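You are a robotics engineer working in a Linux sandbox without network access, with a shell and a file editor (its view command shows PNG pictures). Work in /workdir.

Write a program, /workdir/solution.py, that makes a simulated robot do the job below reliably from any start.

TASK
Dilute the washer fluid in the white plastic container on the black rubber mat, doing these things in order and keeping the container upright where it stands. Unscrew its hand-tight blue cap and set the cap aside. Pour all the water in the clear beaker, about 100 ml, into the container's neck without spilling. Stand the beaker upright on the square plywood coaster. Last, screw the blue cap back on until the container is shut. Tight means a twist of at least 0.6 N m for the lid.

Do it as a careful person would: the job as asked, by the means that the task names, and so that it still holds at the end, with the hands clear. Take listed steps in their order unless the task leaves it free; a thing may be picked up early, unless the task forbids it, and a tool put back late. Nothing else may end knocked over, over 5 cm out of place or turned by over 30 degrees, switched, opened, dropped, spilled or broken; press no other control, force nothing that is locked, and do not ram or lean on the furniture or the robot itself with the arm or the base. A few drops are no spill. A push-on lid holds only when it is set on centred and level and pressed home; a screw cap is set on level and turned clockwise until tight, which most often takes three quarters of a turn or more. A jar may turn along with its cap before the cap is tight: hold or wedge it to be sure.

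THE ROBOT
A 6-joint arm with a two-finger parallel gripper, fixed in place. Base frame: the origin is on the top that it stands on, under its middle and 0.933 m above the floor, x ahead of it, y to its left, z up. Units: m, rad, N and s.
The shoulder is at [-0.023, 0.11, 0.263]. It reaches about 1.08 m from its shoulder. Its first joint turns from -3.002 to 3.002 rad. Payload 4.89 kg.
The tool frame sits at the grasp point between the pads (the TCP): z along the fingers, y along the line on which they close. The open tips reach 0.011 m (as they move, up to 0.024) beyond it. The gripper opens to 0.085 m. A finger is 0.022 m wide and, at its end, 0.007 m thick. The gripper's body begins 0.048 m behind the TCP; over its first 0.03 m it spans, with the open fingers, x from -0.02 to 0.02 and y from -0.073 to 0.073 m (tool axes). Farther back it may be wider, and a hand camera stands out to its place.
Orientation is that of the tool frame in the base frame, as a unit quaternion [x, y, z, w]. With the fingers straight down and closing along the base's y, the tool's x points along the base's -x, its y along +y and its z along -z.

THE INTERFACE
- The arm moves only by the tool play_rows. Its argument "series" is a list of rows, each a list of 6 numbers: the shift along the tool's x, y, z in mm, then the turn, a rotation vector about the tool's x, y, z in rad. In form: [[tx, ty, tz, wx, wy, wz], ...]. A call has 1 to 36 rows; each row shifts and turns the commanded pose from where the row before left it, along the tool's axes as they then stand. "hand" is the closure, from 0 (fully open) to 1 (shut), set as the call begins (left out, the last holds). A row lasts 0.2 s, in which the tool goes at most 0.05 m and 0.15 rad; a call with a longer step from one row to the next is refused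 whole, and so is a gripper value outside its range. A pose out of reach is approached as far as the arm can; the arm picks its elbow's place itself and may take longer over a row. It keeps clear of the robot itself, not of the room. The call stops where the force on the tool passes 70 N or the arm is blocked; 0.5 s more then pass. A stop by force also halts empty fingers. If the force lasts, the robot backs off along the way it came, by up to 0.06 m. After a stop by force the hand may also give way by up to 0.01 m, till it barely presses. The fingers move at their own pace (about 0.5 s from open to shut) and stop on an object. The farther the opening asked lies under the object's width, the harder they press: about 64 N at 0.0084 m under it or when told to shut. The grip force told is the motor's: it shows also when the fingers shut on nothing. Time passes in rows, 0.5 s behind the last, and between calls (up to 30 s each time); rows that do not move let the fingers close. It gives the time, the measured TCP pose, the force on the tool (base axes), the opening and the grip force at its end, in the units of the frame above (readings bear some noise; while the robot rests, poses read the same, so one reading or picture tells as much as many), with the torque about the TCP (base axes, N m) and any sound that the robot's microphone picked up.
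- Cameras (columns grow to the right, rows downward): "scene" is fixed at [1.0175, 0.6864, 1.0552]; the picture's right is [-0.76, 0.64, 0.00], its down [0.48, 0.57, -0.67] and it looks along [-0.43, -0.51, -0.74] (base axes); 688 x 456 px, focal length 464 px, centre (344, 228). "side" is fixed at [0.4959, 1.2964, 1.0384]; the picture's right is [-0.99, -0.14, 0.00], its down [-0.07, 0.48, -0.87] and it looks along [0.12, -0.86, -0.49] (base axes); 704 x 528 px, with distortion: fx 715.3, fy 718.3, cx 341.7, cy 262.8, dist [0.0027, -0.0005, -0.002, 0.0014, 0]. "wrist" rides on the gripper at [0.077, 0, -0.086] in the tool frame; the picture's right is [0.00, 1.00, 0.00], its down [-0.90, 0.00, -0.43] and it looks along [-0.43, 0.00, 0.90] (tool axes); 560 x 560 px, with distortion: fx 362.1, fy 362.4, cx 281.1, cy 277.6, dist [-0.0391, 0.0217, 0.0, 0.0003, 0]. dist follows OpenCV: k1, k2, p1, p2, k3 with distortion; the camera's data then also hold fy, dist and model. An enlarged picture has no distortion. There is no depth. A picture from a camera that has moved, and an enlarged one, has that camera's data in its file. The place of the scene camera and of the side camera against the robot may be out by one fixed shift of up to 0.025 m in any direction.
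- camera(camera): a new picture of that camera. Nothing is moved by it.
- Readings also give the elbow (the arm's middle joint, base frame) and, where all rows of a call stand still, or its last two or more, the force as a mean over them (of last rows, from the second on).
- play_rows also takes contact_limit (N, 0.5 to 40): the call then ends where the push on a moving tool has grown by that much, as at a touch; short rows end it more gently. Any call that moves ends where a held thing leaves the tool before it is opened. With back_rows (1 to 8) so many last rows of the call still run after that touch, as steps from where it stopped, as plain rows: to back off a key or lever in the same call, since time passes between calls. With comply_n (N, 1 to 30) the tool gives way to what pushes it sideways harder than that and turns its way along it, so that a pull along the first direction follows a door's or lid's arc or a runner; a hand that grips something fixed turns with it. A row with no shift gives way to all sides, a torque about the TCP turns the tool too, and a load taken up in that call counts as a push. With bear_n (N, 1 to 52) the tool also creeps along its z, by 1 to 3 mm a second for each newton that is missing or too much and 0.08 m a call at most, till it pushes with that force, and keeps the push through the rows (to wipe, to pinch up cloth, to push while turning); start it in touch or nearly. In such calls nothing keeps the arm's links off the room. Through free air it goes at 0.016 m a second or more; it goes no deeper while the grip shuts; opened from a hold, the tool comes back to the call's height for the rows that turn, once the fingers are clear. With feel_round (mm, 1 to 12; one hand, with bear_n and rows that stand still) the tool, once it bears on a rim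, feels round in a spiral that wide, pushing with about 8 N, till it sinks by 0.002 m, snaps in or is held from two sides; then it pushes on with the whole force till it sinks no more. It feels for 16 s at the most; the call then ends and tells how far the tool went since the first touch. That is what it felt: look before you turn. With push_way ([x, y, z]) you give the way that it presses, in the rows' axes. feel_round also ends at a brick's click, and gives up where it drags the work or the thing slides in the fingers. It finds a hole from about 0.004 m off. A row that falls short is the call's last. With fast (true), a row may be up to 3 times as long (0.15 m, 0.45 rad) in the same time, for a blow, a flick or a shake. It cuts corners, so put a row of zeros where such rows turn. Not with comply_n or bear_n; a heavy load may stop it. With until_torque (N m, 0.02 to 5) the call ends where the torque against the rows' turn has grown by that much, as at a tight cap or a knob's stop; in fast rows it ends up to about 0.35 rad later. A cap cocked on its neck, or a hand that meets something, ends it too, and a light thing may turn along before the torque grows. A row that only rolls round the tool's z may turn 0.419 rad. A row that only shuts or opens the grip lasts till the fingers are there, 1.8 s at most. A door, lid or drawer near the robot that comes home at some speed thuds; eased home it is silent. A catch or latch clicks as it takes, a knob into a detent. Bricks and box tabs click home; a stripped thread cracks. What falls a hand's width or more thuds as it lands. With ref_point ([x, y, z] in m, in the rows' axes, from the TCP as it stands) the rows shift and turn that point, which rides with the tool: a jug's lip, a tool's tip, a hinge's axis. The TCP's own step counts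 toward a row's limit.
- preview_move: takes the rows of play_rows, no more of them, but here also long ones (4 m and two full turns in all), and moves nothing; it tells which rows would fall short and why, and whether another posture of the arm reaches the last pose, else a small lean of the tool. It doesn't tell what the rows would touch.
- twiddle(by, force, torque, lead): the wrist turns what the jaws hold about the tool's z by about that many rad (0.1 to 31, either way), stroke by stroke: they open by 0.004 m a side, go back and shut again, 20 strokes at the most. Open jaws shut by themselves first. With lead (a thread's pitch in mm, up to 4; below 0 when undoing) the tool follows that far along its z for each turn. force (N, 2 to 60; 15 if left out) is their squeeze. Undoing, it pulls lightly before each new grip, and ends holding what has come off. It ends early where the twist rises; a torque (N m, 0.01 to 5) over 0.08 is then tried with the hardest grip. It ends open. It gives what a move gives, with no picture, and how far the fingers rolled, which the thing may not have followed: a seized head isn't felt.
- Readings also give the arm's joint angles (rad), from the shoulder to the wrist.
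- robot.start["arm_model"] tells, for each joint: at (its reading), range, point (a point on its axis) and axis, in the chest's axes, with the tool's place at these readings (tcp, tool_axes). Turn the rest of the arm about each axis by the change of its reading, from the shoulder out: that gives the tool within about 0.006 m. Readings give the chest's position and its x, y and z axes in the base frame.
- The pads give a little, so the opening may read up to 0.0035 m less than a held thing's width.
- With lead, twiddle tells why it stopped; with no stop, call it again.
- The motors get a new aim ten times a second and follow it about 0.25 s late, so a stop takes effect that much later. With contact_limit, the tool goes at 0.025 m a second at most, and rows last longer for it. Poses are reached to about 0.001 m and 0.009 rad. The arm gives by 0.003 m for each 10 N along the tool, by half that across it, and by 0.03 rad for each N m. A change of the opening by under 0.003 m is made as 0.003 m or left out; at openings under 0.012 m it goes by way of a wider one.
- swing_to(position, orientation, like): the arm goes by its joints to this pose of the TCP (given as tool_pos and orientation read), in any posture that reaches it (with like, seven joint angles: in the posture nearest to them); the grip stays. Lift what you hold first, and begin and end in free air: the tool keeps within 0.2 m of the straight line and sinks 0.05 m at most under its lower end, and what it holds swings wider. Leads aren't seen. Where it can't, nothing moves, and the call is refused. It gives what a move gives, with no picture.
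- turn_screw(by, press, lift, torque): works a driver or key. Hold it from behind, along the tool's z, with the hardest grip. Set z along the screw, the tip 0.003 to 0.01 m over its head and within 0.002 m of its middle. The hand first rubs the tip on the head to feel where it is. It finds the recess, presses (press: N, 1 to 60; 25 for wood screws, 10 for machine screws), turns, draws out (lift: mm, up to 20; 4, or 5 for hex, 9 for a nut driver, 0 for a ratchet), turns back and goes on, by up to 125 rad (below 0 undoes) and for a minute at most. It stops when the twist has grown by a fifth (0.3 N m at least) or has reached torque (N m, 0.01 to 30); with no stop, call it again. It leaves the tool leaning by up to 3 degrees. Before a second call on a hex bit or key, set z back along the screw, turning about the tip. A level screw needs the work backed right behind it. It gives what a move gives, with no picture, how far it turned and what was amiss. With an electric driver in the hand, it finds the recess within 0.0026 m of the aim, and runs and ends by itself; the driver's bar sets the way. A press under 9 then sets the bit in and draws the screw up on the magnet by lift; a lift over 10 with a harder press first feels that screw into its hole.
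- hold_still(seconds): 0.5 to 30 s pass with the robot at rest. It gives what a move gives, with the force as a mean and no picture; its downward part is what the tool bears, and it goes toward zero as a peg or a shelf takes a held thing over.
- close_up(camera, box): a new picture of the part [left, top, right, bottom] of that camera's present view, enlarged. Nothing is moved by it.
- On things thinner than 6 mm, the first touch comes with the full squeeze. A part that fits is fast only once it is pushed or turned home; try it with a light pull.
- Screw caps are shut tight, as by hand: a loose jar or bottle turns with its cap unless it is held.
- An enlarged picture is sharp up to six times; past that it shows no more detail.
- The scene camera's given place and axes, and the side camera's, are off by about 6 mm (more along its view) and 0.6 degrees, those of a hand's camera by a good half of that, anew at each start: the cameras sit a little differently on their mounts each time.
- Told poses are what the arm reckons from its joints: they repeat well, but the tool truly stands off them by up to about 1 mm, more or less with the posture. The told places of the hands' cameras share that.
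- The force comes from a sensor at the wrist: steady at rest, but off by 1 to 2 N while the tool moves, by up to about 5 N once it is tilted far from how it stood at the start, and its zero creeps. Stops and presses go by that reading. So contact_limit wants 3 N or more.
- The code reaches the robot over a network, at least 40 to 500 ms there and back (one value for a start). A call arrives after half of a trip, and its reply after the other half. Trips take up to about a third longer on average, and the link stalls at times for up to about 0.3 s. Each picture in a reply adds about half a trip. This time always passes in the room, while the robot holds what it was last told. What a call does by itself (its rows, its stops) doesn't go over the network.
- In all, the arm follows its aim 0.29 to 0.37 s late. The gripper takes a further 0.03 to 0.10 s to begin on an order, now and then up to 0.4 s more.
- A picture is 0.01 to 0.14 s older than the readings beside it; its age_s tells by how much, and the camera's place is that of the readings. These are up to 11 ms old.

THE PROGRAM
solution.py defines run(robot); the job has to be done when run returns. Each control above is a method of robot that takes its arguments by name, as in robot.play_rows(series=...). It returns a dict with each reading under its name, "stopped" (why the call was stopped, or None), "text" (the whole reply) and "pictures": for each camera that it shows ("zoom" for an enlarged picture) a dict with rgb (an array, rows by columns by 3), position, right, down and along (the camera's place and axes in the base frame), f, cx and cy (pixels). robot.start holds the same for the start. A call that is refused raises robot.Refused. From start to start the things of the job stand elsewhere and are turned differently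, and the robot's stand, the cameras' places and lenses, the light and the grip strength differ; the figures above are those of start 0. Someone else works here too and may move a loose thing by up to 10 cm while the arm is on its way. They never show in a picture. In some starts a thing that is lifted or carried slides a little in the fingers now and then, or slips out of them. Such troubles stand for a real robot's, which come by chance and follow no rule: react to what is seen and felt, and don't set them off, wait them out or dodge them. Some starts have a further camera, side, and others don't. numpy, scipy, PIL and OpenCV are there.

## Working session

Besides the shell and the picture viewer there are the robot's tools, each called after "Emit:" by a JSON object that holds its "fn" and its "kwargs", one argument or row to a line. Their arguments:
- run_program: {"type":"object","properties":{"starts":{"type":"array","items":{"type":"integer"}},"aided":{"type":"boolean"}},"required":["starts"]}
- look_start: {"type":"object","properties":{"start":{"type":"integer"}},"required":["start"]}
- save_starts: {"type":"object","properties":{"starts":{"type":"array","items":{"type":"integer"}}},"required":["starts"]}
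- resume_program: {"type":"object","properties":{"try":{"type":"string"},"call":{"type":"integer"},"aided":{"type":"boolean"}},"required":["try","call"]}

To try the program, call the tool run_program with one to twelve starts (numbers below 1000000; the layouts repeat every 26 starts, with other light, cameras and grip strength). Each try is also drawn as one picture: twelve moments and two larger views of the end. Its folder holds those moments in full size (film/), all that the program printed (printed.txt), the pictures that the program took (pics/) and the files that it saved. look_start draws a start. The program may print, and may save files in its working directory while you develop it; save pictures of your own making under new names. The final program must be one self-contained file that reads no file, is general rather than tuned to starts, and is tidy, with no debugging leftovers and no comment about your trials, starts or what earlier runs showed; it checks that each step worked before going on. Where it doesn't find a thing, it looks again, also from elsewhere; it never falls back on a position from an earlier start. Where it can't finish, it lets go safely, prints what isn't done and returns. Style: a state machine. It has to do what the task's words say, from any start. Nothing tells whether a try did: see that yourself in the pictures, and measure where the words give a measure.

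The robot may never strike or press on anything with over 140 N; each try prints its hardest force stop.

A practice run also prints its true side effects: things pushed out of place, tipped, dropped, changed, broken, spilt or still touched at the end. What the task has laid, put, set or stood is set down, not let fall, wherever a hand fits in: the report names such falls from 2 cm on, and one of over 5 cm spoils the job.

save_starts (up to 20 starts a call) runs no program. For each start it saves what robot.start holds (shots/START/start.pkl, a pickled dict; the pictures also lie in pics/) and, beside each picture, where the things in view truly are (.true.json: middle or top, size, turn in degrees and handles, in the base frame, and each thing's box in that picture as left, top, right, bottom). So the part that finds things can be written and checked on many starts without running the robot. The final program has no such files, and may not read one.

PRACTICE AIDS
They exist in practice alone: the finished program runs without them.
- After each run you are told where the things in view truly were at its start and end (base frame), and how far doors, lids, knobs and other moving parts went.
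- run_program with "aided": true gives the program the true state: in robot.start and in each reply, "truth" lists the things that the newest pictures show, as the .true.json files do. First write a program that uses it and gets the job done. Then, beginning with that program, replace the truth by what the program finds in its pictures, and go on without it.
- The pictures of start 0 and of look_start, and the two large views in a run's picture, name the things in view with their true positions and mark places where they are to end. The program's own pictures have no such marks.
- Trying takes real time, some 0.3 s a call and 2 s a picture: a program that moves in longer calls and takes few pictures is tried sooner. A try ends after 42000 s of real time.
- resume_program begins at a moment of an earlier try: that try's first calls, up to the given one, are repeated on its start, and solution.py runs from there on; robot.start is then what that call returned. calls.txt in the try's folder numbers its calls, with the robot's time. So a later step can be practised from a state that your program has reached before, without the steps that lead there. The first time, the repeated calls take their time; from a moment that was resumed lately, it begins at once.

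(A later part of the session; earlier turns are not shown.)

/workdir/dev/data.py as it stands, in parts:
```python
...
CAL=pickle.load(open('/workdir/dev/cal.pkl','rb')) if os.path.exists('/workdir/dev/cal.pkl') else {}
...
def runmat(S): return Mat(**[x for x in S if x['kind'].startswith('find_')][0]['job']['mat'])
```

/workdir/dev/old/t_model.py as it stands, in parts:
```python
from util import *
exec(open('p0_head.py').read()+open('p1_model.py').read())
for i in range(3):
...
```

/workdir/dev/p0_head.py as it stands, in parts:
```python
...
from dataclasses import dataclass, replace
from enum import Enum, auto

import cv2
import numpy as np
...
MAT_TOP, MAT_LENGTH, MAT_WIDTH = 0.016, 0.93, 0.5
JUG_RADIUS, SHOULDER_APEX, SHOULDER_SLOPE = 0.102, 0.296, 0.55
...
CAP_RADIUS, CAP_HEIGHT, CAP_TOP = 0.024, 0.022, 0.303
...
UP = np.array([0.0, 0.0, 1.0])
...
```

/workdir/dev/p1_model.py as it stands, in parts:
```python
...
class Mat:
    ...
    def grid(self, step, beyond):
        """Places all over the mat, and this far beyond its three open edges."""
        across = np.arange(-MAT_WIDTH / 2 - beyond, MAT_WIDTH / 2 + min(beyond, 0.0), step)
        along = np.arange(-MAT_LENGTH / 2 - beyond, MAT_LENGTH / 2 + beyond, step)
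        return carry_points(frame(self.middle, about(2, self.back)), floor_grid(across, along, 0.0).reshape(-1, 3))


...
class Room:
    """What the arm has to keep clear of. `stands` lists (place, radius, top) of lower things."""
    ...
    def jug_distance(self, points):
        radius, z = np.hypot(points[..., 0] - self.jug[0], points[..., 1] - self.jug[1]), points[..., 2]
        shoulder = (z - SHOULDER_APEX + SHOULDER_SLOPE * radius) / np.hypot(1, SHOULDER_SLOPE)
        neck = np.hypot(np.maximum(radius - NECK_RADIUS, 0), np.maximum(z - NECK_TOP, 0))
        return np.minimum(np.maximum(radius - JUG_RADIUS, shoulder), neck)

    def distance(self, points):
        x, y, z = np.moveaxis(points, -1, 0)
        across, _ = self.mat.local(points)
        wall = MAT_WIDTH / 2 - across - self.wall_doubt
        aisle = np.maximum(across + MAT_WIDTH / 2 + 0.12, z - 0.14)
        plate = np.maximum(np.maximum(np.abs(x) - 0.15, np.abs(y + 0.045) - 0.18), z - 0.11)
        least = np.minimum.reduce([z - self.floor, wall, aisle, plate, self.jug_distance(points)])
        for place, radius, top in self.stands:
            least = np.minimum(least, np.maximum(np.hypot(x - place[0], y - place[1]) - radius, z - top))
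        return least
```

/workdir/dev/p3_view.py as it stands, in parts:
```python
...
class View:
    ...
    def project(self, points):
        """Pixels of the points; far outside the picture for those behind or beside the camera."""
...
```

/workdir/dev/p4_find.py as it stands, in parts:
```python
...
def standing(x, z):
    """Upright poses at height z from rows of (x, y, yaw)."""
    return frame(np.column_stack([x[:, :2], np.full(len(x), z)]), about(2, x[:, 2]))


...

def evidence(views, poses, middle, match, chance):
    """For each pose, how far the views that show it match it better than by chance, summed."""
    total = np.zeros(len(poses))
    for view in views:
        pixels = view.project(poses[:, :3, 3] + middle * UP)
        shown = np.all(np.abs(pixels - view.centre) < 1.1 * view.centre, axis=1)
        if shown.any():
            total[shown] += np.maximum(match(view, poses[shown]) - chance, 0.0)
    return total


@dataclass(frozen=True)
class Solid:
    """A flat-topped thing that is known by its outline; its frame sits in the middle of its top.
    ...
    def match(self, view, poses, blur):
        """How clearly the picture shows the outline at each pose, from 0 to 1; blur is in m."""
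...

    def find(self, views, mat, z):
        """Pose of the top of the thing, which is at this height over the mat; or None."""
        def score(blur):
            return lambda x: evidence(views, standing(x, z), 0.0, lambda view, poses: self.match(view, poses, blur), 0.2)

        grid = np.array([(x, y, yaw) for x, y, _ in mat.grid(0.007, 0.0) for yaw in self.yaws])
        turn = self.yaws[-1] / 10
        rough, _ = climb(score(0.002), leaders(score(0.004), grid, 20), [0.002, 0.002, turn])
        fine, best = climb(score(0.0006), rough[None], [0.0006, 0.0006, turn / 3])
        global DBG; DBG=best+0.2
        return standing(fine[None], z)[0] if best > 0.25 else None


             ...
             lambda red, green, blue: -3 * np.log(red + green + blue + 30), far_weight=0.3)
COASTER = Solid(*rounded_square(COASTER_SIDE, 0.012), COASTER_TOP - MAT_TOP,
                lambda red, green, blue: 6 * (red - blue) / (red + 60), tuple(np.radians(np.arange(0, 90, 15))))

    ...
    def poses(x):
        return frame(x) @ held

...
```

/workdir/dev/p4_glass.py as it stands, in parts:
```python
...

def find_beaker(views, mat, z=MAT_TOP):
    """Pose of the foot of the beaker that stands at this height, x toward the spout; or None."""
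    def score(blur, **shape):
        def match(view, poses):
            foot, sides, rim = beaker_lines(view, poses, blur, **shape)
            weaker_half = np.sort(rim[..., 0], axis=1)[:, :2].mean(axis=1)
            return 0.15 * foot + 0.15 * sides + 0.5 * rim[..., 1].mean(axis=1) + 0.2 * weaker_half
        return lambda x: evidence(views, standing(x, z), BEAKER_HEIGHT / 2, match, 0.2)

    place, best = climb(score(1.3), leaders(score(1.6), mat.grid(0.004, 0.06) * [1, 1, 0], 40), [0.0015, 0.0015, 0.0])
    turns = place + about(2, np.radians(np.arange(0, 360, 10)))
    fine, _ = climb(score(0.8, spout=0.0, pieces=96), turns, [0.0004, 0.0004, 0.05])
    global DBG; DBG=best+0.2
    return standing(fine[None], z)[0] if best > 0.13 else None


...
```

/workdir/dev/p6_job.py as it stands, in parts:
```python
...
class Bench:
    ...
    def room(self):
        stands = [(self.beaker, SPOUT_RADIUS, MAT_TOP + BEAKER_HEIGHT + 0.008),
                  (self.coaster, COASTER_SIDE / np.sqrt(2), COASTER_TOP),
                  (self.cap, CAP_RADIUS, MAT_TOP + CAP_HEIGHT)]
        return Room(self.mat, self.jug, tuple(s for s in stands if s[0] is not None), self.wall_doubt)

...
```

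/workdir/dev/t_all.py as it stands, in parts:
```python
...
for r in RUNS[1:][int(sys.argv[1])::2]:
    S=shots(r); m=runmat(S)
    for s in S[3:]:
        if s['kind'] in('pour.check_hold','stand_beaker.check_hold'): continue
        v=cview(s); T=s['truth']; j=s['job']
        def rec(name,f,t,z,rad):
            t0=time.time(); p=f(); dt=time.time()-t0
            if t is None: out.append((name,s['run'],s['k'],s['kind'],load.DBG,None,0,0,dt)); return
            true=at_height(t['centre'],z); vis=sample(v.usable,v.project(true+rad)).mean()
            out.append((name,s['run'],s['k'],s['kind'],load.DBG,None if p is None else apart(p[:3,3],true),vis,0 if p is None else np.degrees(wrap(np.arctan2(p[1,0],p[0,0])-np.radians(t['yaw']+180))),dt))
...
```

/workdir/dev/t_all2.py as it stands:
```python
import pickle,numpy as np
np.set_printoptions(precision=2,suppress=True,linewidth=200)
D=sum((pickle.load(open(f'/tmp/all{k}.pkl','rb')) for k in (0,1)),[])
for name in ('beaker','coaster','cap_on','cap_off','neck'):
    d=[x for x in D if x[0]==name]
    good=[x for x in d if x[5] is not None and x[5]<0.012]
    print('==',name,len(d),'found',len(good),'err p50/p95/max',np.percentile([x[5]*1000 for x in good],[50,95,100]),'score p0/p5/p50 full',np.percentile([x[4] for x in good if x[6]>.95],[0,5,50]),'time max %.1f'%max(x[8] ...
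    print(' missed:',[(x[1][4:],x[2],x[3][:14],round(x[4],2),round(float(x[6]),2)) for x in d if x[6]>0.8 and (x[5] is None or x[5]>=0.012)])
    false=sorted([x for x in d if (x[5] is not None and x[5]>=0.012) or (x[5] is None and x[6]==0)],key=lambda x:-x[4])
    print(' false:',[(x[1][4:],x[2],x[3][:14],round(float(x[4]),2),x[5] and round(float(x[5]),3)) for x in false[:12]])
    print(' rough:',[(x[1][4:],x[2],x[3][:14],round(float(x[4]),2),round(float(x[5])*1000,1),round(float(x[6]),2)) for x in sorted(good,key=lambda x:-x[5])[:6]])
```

View /tmp/a.png

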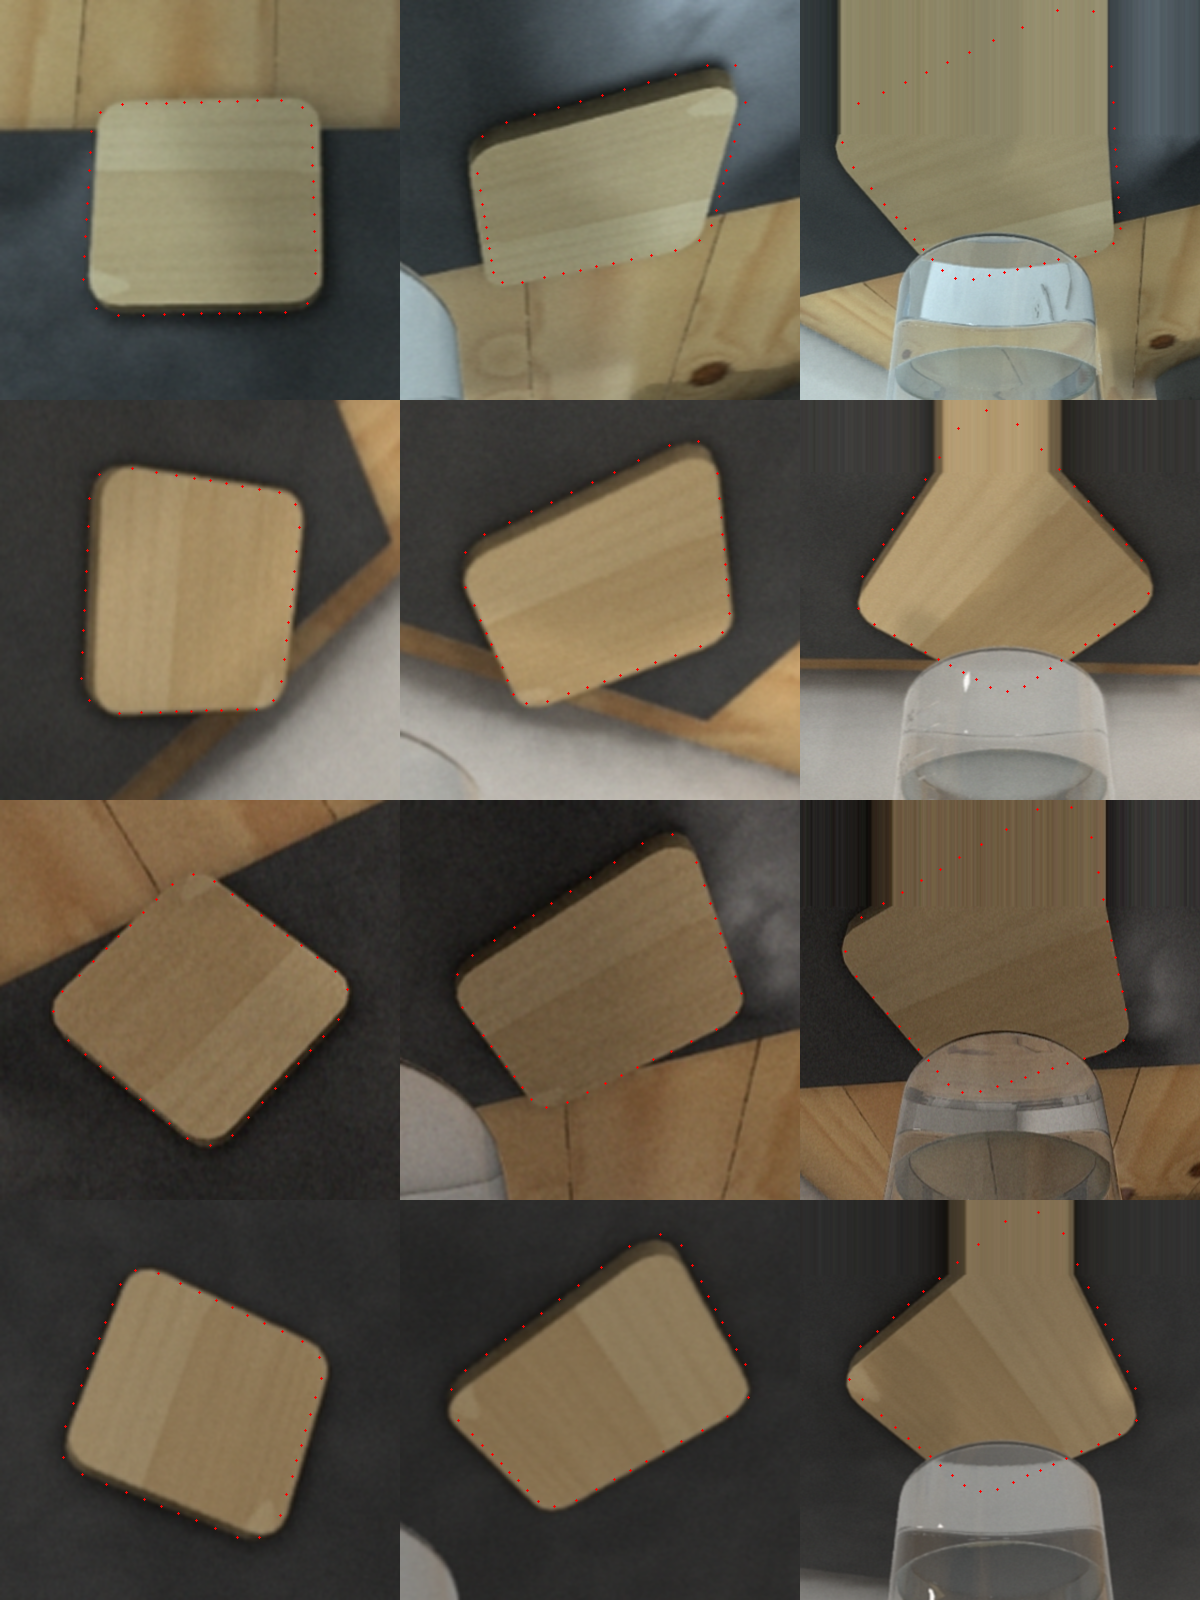

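```bash
cd /workdir/dev; python3 - <<'E'
s=open('p4_find.py').read()
old=s[s.index('def evidence'):s.index('@dataclass(frozen=True)\nclass Solid')]
new='''def evidence(views, room, poses, middle, match, chance):
    """For each pose, how far the views that show it match it better than by chance, summed."""
    total, middles = np.zeros(len(poses)), poses[:, :3, 3] + middle * UP
    for view in views:
        shown = np.flatnonzero(np.all(np.abs(view.project(middles) - view.centre) < 1.1 * view.centre, axis=1))
        shown = shown[~room.hides(middles[shown], view.position)]
        if len(shown):
            total[shown] += np.maximum(match(view, poses[shown]) - chance, 0.0)
    return total


'''
s=s.replace(old,new)
s=s.replace('def find(self, views, mat, z):','def find(self, views, room, z):').replace("evidence(views, standing(x, z), 0.0, lambda view, poses: self.match(view, poses, blur), 0.2)","evidence(views, room, standing(x, z), 0.0, partial(self.match, blur=blur), 0.2)").replace("in mat.grid(0.007, 0.0)","in room.mat.grid(0.007, 0.0)")
s=s.replace("COASTER_TOP - MAT_TOP,\n                lambda red, green, blue: 6 * (red - blue) / (red + 60),","0.0,\n                lambda red, green, blue: 3 * np.log(np.maximum(red - 0.8 * blue, 0) + 10),")
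open('p4_find.py','w').write(s)
s=open('p4_glass.py').read()
s=s.replace('def find_beaker(views, mat,','def find_beaker(views, room,').replace('evidence(views, standing','evidence(views, room, standing').replace(' mat.grid(',' room.mat.grid(')
open('p4_glass.py','w').write(s)
s=open('p1_model.py').read()
s=s.replace('''    def distance(self, points):
''','''    def hides(self, points, eye):
        """Whether the container stands between each of these low points and the eye."""
        reach = np.clip((CAP_TOP - points[:, 2:]) / np.maximum(eye[2] - points[:, 2:], 0.01), 0.0, 1.0)
        on_the_way = points + np.linspace(0.0, 1.0, 16)[:, None, None] * reach * (eye - points)
        return (self.jug_distance(on_the_way).min(axis=0) < 0.003) & (points[:, 2] < SHOULDER_APEX - 0.05)

    def distance(self, points):
''')
open('p1_model.py','w').write(s)
s=open('p0_head.py').read()
s=s.replace('from enum import Enum, auto\n','from enum import Enum, auto\nfrom functools import partial\n')
open('p0_head.py','w').write(s)
s=open('t_all.py').read()
s=s.replace("m=runmat(S)","m=Room(runmat(S),CAL[S[0]['run']][0])").replace("        def rec(name,f,t,z,rad):\n","        def rec(name,f,t,z,rad):\n            if name not in sys.argv[2:]: return\n").replace("        if s['kind'] in('pour.check_hold','stand_beaker.check_hold'): continue","        if s['kind'] in('pour.check_hold','stand_beaker.check_hold') or 'reach_cap' in s['kind'] or 'check_cap' in s['kind'] or s['kind'] in('pour','tighten') or s['k']>36: continue")
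open('t_all.py','w').write(s)
s=open('t_all2.py').read()
s=s.replace("    good=","    if not d: continue\n    good=")
open('t_all2.py','w').write(s)
E
export OMP_NUM_THREADS=1; time (python3 t_all.py 0 beaker coaster & python3 t_all.py 1 beaker coaster; wait);python3 t_all2.py | sed 's/np.float64//g'
```

```text
== beaker 428 found 175 err p50/p95/max [2.34 4.51 8.75] score p0/p5/p50 full [0.34 0.37 0.5 ] time max 2.4
 missed: [('start0', 9, 'calibrate', (0.31), 0.81), ('start0', 20, 'take_beaker', (0.38), 1.0), ('start10', 19, 'take_beaker', (0.36), 1.0), ('start10', 20, 'take_beaker', (0.28), 1.0), ('start11', 19, 'take_beaker', (0.24), 1.0), ('start13', 19, 'take_beaker', (0.2), 1.0), ('start13', 27, 'stand_beaker', (0.31), 1.0), ('start15', 4, 'calibrate.over', (0.2), 1.0), ('start15', 9, 'calibrate', (0.2), 1.0), ('start15', 19, 'take_beaker', (0.23), 1.0), ('start5', 19, 'take_beaker', (0.3), 1.0), ('start8', 19, 'take_beaker', (0.23), 1.0), ('start1', 28, 'stand_beaker', (0.3), 1.0), ('start13', 20, 'take_beaker', (0.2), 1.0), ('start12', 19, 'take_beaker', (0.2), 1.0), ('start4', 19, 'take_beaker', (0.27), 1.0), ('start6', 7, 'calibrate', (0.29), 0.81), ('start6', 19, 'take_beaker', (0.31), 1.0), ('start9', 7, 'calibrate', (0.29), 0.8)]
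 false: [('start0', 20, 'take_beaker', 0.38, 0.019), ('start10', 19, 'take_beaker', 0.36, 0.016), ('start14', 20, 'take_beaker.ch', 0.36, None), ('start1', 13, 'find_things.lo', 0.25, None), ('start9', 4, 'calibrate.over', 0.24, None), ('start15', 13, 'find_things.lo', 0.22, None), ('start0', 4, 'calibrate.over', 0.2, None), ('start0', 8, 'calibrate', 0.2, None), ('start0', 11, 'calibrate', 0.2, None), ('start0', 17, 'set_cap_aside', 0.2, None), ('start0', 21, 'take_beaker.ch', 0.2, None), ('start0', 22, 'pour.locate_ne', 0.2, None)]
 rough: [('start1', 3, 'calibrate', 0.4, 8.8, 1.0), ('start16', 3, 'calibrate', 0.48, 5.5, 1.0), ('start17', 4, 'calibrate.over', 0.43, 5.4, 1.0), ('start1', 5, 'calibrate.over', 0.41, 5.3, 1.0), ('start8', 3, 'calibrate', 0.48, 4.9, 1.0), ('start16', 13, 'find_things.lo', 0.52, 4.9, 1.0)]
== coaster 428 found 222 err p50/p95/max [2.06 6.34 8.71] score p0/p5/p50 full [0.46 0.58 0.91] time max 2.3
 missed: [('start10', 9, 'calibrate', (0.68), 1.0), ('start11', 27, 'stand_beaker', (0.44), 1.0), ('start17', 4, 'calibrate.over', (0.32), 1.0), ('start1', 28, 'stand_beaker', (0.37), 1.0)]
 false: [('start10', 9, 'calibrate', 0.68, 0.013), ('start10', 12, 'find_things.lo', 0.45, None), ('start15', 33, 'take_beaker', 0.41, None), ('start10', 6, 'calibrate.over', 0.4, None), ('start3', 7, 'calibrate', 0.38, None), ('start1', 10, 'calibrate', 0.36, None), ('start10', 10, 'calibrate', 0.36, None), ('start5', 32, 'set_cap_on.loc', 0.36, None), ('start5', 9, 'calibrate', 0.35, None), ('start11', 19, 'take_beaker', 0.35, None), ('start10', 18, 'take_beaker.lo', 0.35, None), ('start6', 7, 'calibrate', 0.34, None)]
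 rough: [('start17', 29, 'fetch_cap', 0.63, 8.7, 0.5), ('start10', 25, 'stand_beaker.l', 0.68, 8.2, 1.0), ('start12', 4, 'calibrate.over', 0.53, 8.0, 0.38), ('start10', 7, 'calibrate', 0.72, 7.5, 0.94), ('start2', 20, 'take_beaker', 0.51, 7.5, 1.0), ('start10', 8, 'calibrate', 0.71, 7.1, 1.0)]
real	5m52.745s
user	10m32.160s
sys	0m52.263s
```

```bash
cd /workdir/dev && ls -la && cat mk.sh && cat p0_head.py p1_model.py
```

```text
total 224
drwxr-xr-x 3 agent agent  4096 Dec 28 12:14 .
drwxr-xr-x 8 agent agent  4096 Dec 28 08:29 ..
-rw-r--r-- 1 agent agent  2777 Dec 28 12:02 cal.pkl
-rw-r--r-- 1 agent agent  1629 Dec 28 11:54 data.py
-rw-r--r-- 1 agent agent  3696 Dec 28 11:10 dbg.py
-rw-r--r-- 1 agent agent   358 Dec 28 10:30 load.py
-rw-r--r-- 1 agent agent  3213 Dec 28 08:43 mats.pkl
-rwxr-xr-x 1 agent agent    67 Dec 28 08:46 mk.sh
-rw-r--r-- 1 agent agent   609 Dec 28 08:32 mont.py
drwxr-xr-x 2 agent agent  4096 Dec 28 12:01 old
-rw-r--r-- 1 agent agent  3871 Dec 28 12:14 p0_head.py
-rw-r--r-- 1 agent agent  9727 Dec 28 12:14 p1_model.py
-rw-r--r-- 1 agent agent 11449 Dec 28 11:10 p2_plan.py
-rw-r--r-- 1 agent agent  9196 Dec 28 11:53 p3_view.py
-rw-r--r-- 1 agent agent  6967 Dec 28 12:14 p4_find.py
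-rw-r--r-- 1 agent agent  5327 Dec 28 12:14 p4_glass.py
-rw-r--r-- 1 agent agent  4804 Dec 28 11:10 p5_motion.py
-rw-r--r-- 1 agent agent  7715 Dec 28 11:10 p6_job.py
-rw-r--r-- 1 agent agent 14573 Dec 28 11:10 p7_states.py
-rw-r--r-- 1 agent agent  1353 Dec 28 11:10 stub.py
-rw-r--r-- 1 agent agent  1821 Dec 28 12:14 t_all.py
-rw-r--r-- 1 agent agent  1112 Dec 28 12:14 t_all2.py
-rw-r--r-- 1 agent agent  1244 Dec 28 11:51 t_bk.py
-rw-r--r-- 1 agent agent   760 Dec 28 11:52 t_bk2.py
-rw-r--r-- 1 agent agent   763 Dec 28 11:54 t_bk3.py
-rw-r--r-- 1 agent agent  2142 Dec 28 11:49 t_cal.py
-rw-r--r-- 1 agent agent   531 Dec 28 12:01 t_cal2.py
-rw-r--r-- 1 agent agent   892 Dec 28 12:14 t_co.py
-rw-r--r-- 1 agent agent  1028 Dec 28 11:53 t_fil.py
-rw-r--r-- 1 agent agent   910 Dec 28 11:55 t_ih.py
-rw-r--r-- 1 agent agent   881 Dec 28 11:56 t_ih2.py
-rw-r--r-- 1 agent agent  2235 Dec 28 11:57 t_ih3.py
-rw-r--r-- 1 agent agent   836 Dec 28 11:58 t_ih4.py
-rw-r--r-- 1 agent agent  2955 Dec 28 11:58 t_ih5.py
-rw-r--r-- 1 agent agent  1097 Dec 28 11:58 t_ih6.py
-rw-r--r-- 1 agent agent   548 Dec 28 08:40 t_mat.py
-rw-r--r-- 1 agent agent   963 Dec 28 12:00 t_neck.py
-rw-r--r-- 1 agent agent  1154 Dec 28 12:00 t_neck2.py
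-rw-r--r-- 1 agent agent  1978 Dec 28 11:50 t_rim.py
-rw-r--r-- 1 agent agent  1479 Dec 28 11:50 t_shape.py
-rw-r--r-- 1 agent agent  1073 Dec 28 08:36 util.py
-rw-r--r-- 1 agent agent   366 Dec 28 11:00 x1.py
#!/bin/bash
cd /workdir/dev; cat p[0-9]_*.py "$@" > ../solution.py
"""Dilute the washer fluid: uncap the container, pour the beaker's water in, stand the beaker
on the coaster and screw the cap back on.

The file runs from the bottom layer up: geometry, a model of the arm and the room, planning,
vision, motion, and last the state machine that does the job. Units are m, rad, N and s, and
places are in the base frame unless a comment says otherwise.
"""
import itertools
from collections import Counter
from collections.abc import Callable
from dataclasses import dataclass, replace
from enum import Enum, auto
from functools import partial

import cv2
import numpy as np
from scipy import ndimage, optimize
from scipy.sparse.csgraph import dijkstra
from scipy.spatial.transform import Rotation

# Sizes of the things of the job.
MAT_TOP, MAT_LENGTH, MAT_WIDTH = 0.016, 0.93, 0.5
JUG_RADIUS, SHOULDER_APEX, SHOULDER_SLOPE = 0.102, 0.296, 0.55
NECK_RADIUS, NECK_TOP = 0.0215, 0.299
CAP_RADIUS, CAP_HEIGHT, CAP_TOP = 0.024, 0.022, 0.303
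BEAKER_RADIUS, BEAKER_HEIGHT, SPOUT_RADIUS = 0.035, 0.095, 0.0395
COASTER_SIDE, COASTER_TOP = 0.09, 0.024
THREAD_LEAD = 0.004 / (2 * np.pi)
FULL_OPENING, CAP_OPENING = 0.085, 0.066

UP = np.array([0.0, 0.0, 1.0])


# ------------------------------------------------------------------------------------ geometry

def unit(v):
    return v / np.maximum(np.linalg.norm(v, axis=-1, keepdims=True), 1e-12)


def dot(a, b):
    return np.sum(a * b, axis=-1)


def wrap(angle):
    return (angle + np.pi) % (2 * np.pi) - np.pi


def heading(angle):
    """Level unit vector(s) at this angle from the base's x."""
    angle = np.asarray(angle, float)
    return np.stack([np.cos(angle), np.sin(angle), np.zeros_like(angle)], axis=-1)


def at_height(place, z):
    return np.array([place[0], place[1], z])


def apart(a, b):
    """Level distance."""
    return np.linalg.norm((a - b)[..., :2], axis=-1)


def frame(position=(0.0, 0.0, 0.0), turn=(0.0, 0.0, 0.0)):
    """4 x 4 pose(s) from position(s) and rotation vector(s)."""
    position, turn = np.broadcast_arrays(np.asarray(position, float), np.asarray(turn, float))
    pose = np.zeros(position.shape[:-1] + (4, 4))
    rotations = Rotation.from_rotvec(np.array(turn).reshape(-1, 3)).as_matrix()
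    pose[..., :3, :3] = rotations.reshape(position.shape[:-1] + (3, 3))
    pose[..., :3, 3] = position
    pose[..., 3, 3] = 1.0
    return pose


def about(axis, angle):
    return np.asarray(angle, float)[..., None] * np.eye(3)[axis]


def tool_pose(position, azimuth, pitch, roll=0.0):
    """Fingers along the azimuth, pitched down; the camera is on top (or ahead) at roll 0."""
    return (frame(position, about(2, azimuth)) @ frame(turn=about(1, np.pi / 2 + np.asarray(pitch)))
            @ frame(turn=about(2, np.pi + np.asarray(roll))))


def shifted(pose, shift):
    return frame(shift) @ pose


def carry_points(pose, points):
    """Points given in the frame(s) of pose, expressed in the parent frame."""
    return points @ np.swapaxes(pose[..., :3, :3], -1, -2) + pose[..., None, :3, 3]


def difference(a, b):
    """Shift and rotation vector that lead from pose a to pose b, in a's axes."""
    step = np.linalg.inv(a) @ b
    return step[:3, 3], Rotation.from_matrix(step[:3, :3]).as_rotvec()


def straight(a, b, step=0.01, turn_step=0.05):
    """Poses on the straight way from a (left out) to b."""
    shift, turn = difference(a, b)
    count = int(max(np.linalg.norm(shift) / step, np.linalg.norm(turn) / turn_step)) + 1
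    share = np.arange(1, count + 1)[:, None] / count
    return a @ frame(share * shift, share * turn)


def circle(radius, z, count):
    return radius * heading(np.arange(count) * 2 * np.pi / count) + z * UP


def segment_distance(points, a, b):
    span = b - a
    share = np.clip(dot(points - a, span) / dot(span, span), 0.0, 1.0)
    return np.linalg.norm(points - a - share[..., None] * span, axis=-1)


# ------------------------------------------------------------------------ the arm and the room

def hand_balls(opening):
    """Balls (x, y, z, radius; tool frame) that cover the hand at this opening."""
    half = opening / 2
    tip = 0.011 + 0.26 * (FULL_OPENING - opening)
    balls = [(0, 0, -0.088, 0.036), (0, 0, -0.12, 0.04), (-0.042, 0, -0.105, 0.03),
             (0.083, 0, -0.1, 0.023), (0.055, 0, -0.118, 0.012)]
    for side in (1, -1):
        balls += [(x, side * (half + 0.004), tip - back, 0.005)
                  for x in (-0.007, 0.007) for back in (0.004, 0.016, 0.028)]
        balls += [(x, side * (half + out), tip - 0.047, 0.011) for x in (-0.007, 0.007) for out in (0.008, 0.022)]
        balls += [(0, side * (half / 2 + 0.039), -0.058, 0.016), (0, side * 0.055, -0.085, 0.018),
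                  (0, side * 0.028, -0.07, 0.021)]
    return np.array(balls)


def cap_rims(margin=0.0):
    """Points on the cap's upper and lower edge, from the middle of its top."""
    return np.vstack([circle(CAP_RADIUS + margin, z, 48) for z in (margin, -CAP_HEIGHT - margin)])


def cap_balls(pose):
    """Balls that fill a cap whose top has this pose."""
    points = carry_points(pose, circle(CAP_RADIUS - CAP_HEIGHT / 2, -CAP_HEIGHT / 2, 8))
    return np.column_stack([points, np.full(len(points), CAP_HEIGHT / 2 + 0.002)])


def beaker_balls(pose):
    """Small balls on the wall of a beaker whose foot has this pose."""
    rings = [circle(BEAKER_RADIUS, z, 16) for z in np.linspace(0.0, BEAKER_HEIGHT, 6)]
    points = carry_points(pose, np.vstack(rings))
    return np.column_stack([points, np.full(len(points), 0.001)])


class Arm:
    """Kinematics of the six-joint arm, with the sizes that the robot tells.

    Joint vectors hold the six joints that move. The elbow stays up and the wrist is never flipped.
    """
    MOVING = [0, 1, 3, 4, 5, 6]

    def __init__(self, start):
        model = start["arm_model"]
        point, axis = np.array(model["point"]), np.array(model["axis"])
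        self.shoulder = point[0] + np.array(start["chest position"])
        self.upper = np.linalg.norm(np.cross(point[3] - point[1], axis[1]))
        self.fore = np.linalg.norm(np.cross(point[4] - point[3], axis[1]))
        self.upper_side, self.fore_side, self.hand_side = (point[[1, 4, 5]] - point[0]) @ axis[1]
        self.wrist_link = (point[5] - point[6]) @ axis[5]
        self.hand_length = (np.array(model["tcp"]) - point[5]) @ axis[6]
        self.low, self.high = np.array(model["range"])[self.MOVING].T + [[0.06], [-0.06]]
        # Keep the elbow from swinging out behind, from locking straight and from folding up.
        self.low[1], self.low[2], self.high[2] = -0.6, 0.25, 2.62

    def bearing(self, place):
        return np.arctan2(place[1] - self.shoulder[1], place[0] - self.shoulder[0])

    def joints(self, poses):
        """Joint angles for the poses; NaN where the arm cannot or should not go."""
        x, z = poses[..., :3, 0], poses[..., :3, 2]
        centre = poses[..., :3, 3] - self.hand_length * z - self.shoulder
        with np.errstate(invalid="ignore"):
            base = (np.arctan2(centre[..., 1], centre[..., 0])
                    - np.arcsin(self.hand_side / np.hypot(centre[..., 0], centre[..., 1])))
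            out, side = heading(base), heading(base + np.pi / 2)
            link = unit(np.cross(z, side))
            reach = centre - self.wrist_link * link
            ahead, above = dot(reach, out), reach[..., 2]
            elbow = np.arccos((ahead ** 2 + above ** 2 - self.upper ** 2 - self.fore ** 2)
                              / (2 * self.upper * self.fore))
            lift = np.arctan2(ahead, above) - np.arctan2(self.fore * np.sin(elbow),
                                                         self.upper + self.fore * np.cos(elbow))
            middle = (self.low[3] + self.high[3]) / 2
            bend = wrap(lift + elbow + np.pi / 2 - np.arctan2(dot(link, out), link[..., 2]) - middle) + middle
            q = np.stack([base, lift, elbow, bend, np.arccos(dot(z, side)),
                          np.arctan2(-dot(x, np.cross(z, link)), -dot(x, link))], axis=-1)
        return np.where(self.allowed(q)[..., None], q, np.nan)

    def allowed(self, q):
        return np.all((q >= self.low) & (q <= self.high), axis=-1) & (np.sin(q[..., 4]) > 0.3)

    def chain(self, q):
        """Tool pose(s), and the links as (one end, other end, radius)."""
        out, side = heading(q[..., 0]), heading(q[..., 0] + np.pi / 2)

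        def leaning(angle):
            return np.sin(angle)[..., None] * out + np.cos(angle)[..., None] * UP

        elbow = self.shoulder + self.upper * leaning(q[..., 1])
        reach = elbow + self.fore * leaning(q[..., 1] + q[..., 2])
        link = leaning(q[..., 1] + q[..., 2] - q[..., 3] + np.pi / 2)
        knuckle = reach + self.hand_side * side
        centre = knuckle + self.wrist_link * link
        z = np.cos(q[..., 4:5]) * side + np.sin(q[..., 4:5]) * np.cross(side, link)
        x = -np.cos(q[..., 5:6]) * link - np.sin(q[..., 5:6]) * np.cross(z, link)
        pose = np.zeros(q.shape[:-1] + (4, 4))
        pose[..., :3, :] = np.stack([x, np.cross(z, x), z, centre + self.hand_length * z], axis=-1)
        pose[..., 3, 3] = 1.0
        links = [(self.shoulder + self.upper_side * side, elbow + self.upper_side * side, 0.058),
                 (elbow + (self.upper_side + 0.02) * side, elbow, 0.064),
                 (elbow + self.fore_side * side, reach + self.fore_side * side, 0.046),
                 (reach - 0.015 * side, knuckle, 0.044),
                 (knuckle - 0.025 * link, centre, 0.044),
                 (centre - 0.025 * z, centre + 0.095 * z, 0.043)]
        return pose, links

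    def gap(self, q, room, balls):
        """Least distance of the arm and the hand's balls from the room and from the arm itself."""
        gaps = np.full(q.shape[:-1], -1.0)
        valid = self.allowed(q)
        if not valid.any():
            return gaps
        pose, links = self.chain(q[valid])
        points, radii = [], []
        for (a, b, radius), count in zip(links, (6, 3, 10, 4, 4, 4)):
            points.append(a[:, None] + np.linspace(0, 1, count)[:, None] * (b - a)[:, None])
            radii.append(np.full(count, radius))
        points.append(carry_points(pose, balls[:, :3]))
        radii.append(balls[:, 3])
        least = (room.distance(np.hstack(points)) - np.hstack(radii)).min(axis=1)
        column = (at_height(self.shoulder, 0.0), self.shoulder + 0.02 * UP, 0.085)
        post = (np.array([-0.1, -0.17, 0.0]), np.array([-0.1, -0.17, 1.5]), 0.035)
        for (a, b, radius), first in ((column, 3), (post, 0), (links[0], 3), (links[2], 6)):
            spacing = segment_distance(np.hstack(points[first:]), a[..., None, :], b[..., None, :])
            least = np.minimum(least, (spacing - np.hstack(radii[first:])).min(axis=1) - radius - 0.015)
        gaps[valid] = least
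        return gaps


@dataclass(frozen=True)
class Mat:
    """The rubber mat; `back` is the bearing from its middle to the wall behind it."""
    middle: np.ndarray
    back: float

    def local(self, points):
        """Distances from the middle toward the wall, and along it."""
        offset = points[..., :2] - self.middle[:2]
        return offset @ heading(self.back)[:2], offset @ heading(self.back + np.pi / 2)[:2]

    def inset(self, points):
        across, along = self.local(points)
        return np.minimum(MAT_WIDTH / 2 - np.abs(across), MAT_LENGTH / 2 - np.abs(along))

    def grid(self, step, beyond):
        """Places all over the mat, and this far beyond its three open edges."""
        across = np.arange(-MAT_WIDTH / 2 - beyond, MAT_WIDTH / 2 + min(beyond, 0.0), step)
        along = np.arange(-MAT_LENGTH / 2 - beyond, MAT_LENGTH / 2 + beyond, step)
        return carry_points(frame(self.middle, about(2, self.back)), floor_grid(across, along, 0.0).reshape(-1, 3))


@dataclass(frozen=True)
class Room:
    """What the arm has to keep clear of. `stands` lists (place, radius, top) of lower things."""
    mat: Mat
    jug: np.ndarray
    stands: tuple = ()
    wall_doubt: float = 0.0
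    floor: float = MAT_TOP

    @property
    def without_jug(self):
        return replace(self, jug=np.full(3, 9.0))

    def jug_distance(self, points):
        radius, z = np.hypot(points[..., 0] - self.jug[0], points[..., 1] - self.jug[1]), points[..., 2]
        shoulder = (z - SHOULDER_APEX + SHOULDER_SLOPE * radius) / np.hypot(1, SHOULDER_SLOPE)
        neck = np.hypot(np.maximum(radius - NECK_RADIUS, 0), np.maximum(z - NECK_TOP, 0))
        return np.minimum(np.maximum(radius - JUG_RADIUS, shoulder), neck)

    def hides(self, points, eye):
        """Whether the container stands between each of these low points and the eye."""
        reach = np.clip((CAP_TOP - points[:, 2:]) / np.maximum(eye[2] - points[:, 2:], 0.01), 0.0, 1.0)
        on_the_way = points + np.linspace(0.0, 1.0, 16)[:, None, None] * reach * (eye - points)
        return (self.jug_distance(on_the_way).min(axis=0) < 0.003) & (points[:, 2] < SHOULDER_APEX - 0.05)

    def distance(self, points):
        x, y, z = np.moveaxis(points, -1, 0)
        across, _ = self.mat.local(points)
        wall = MAT_WIDTH / 2 - across - self.wall_doubt
        aisle = np.maximum(across + MAT_WIDTH / 2 + 0.12, z - 0.14)
        plate = np.maximum(np.maximum(np.abs(x) - 0.15, np.abs(y + 0.045) - 0.18), z - 0.11)
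        least = np.minimum.reduce([z - self.floor, wall, aisle, plate, self.jug_distance(points)])
        for place, radius, top in self.stands:
            least = np.minimum(least, np.maximum(np.hypot(x - place[0], y - place[1]) - radius, z - top))
        return least
```

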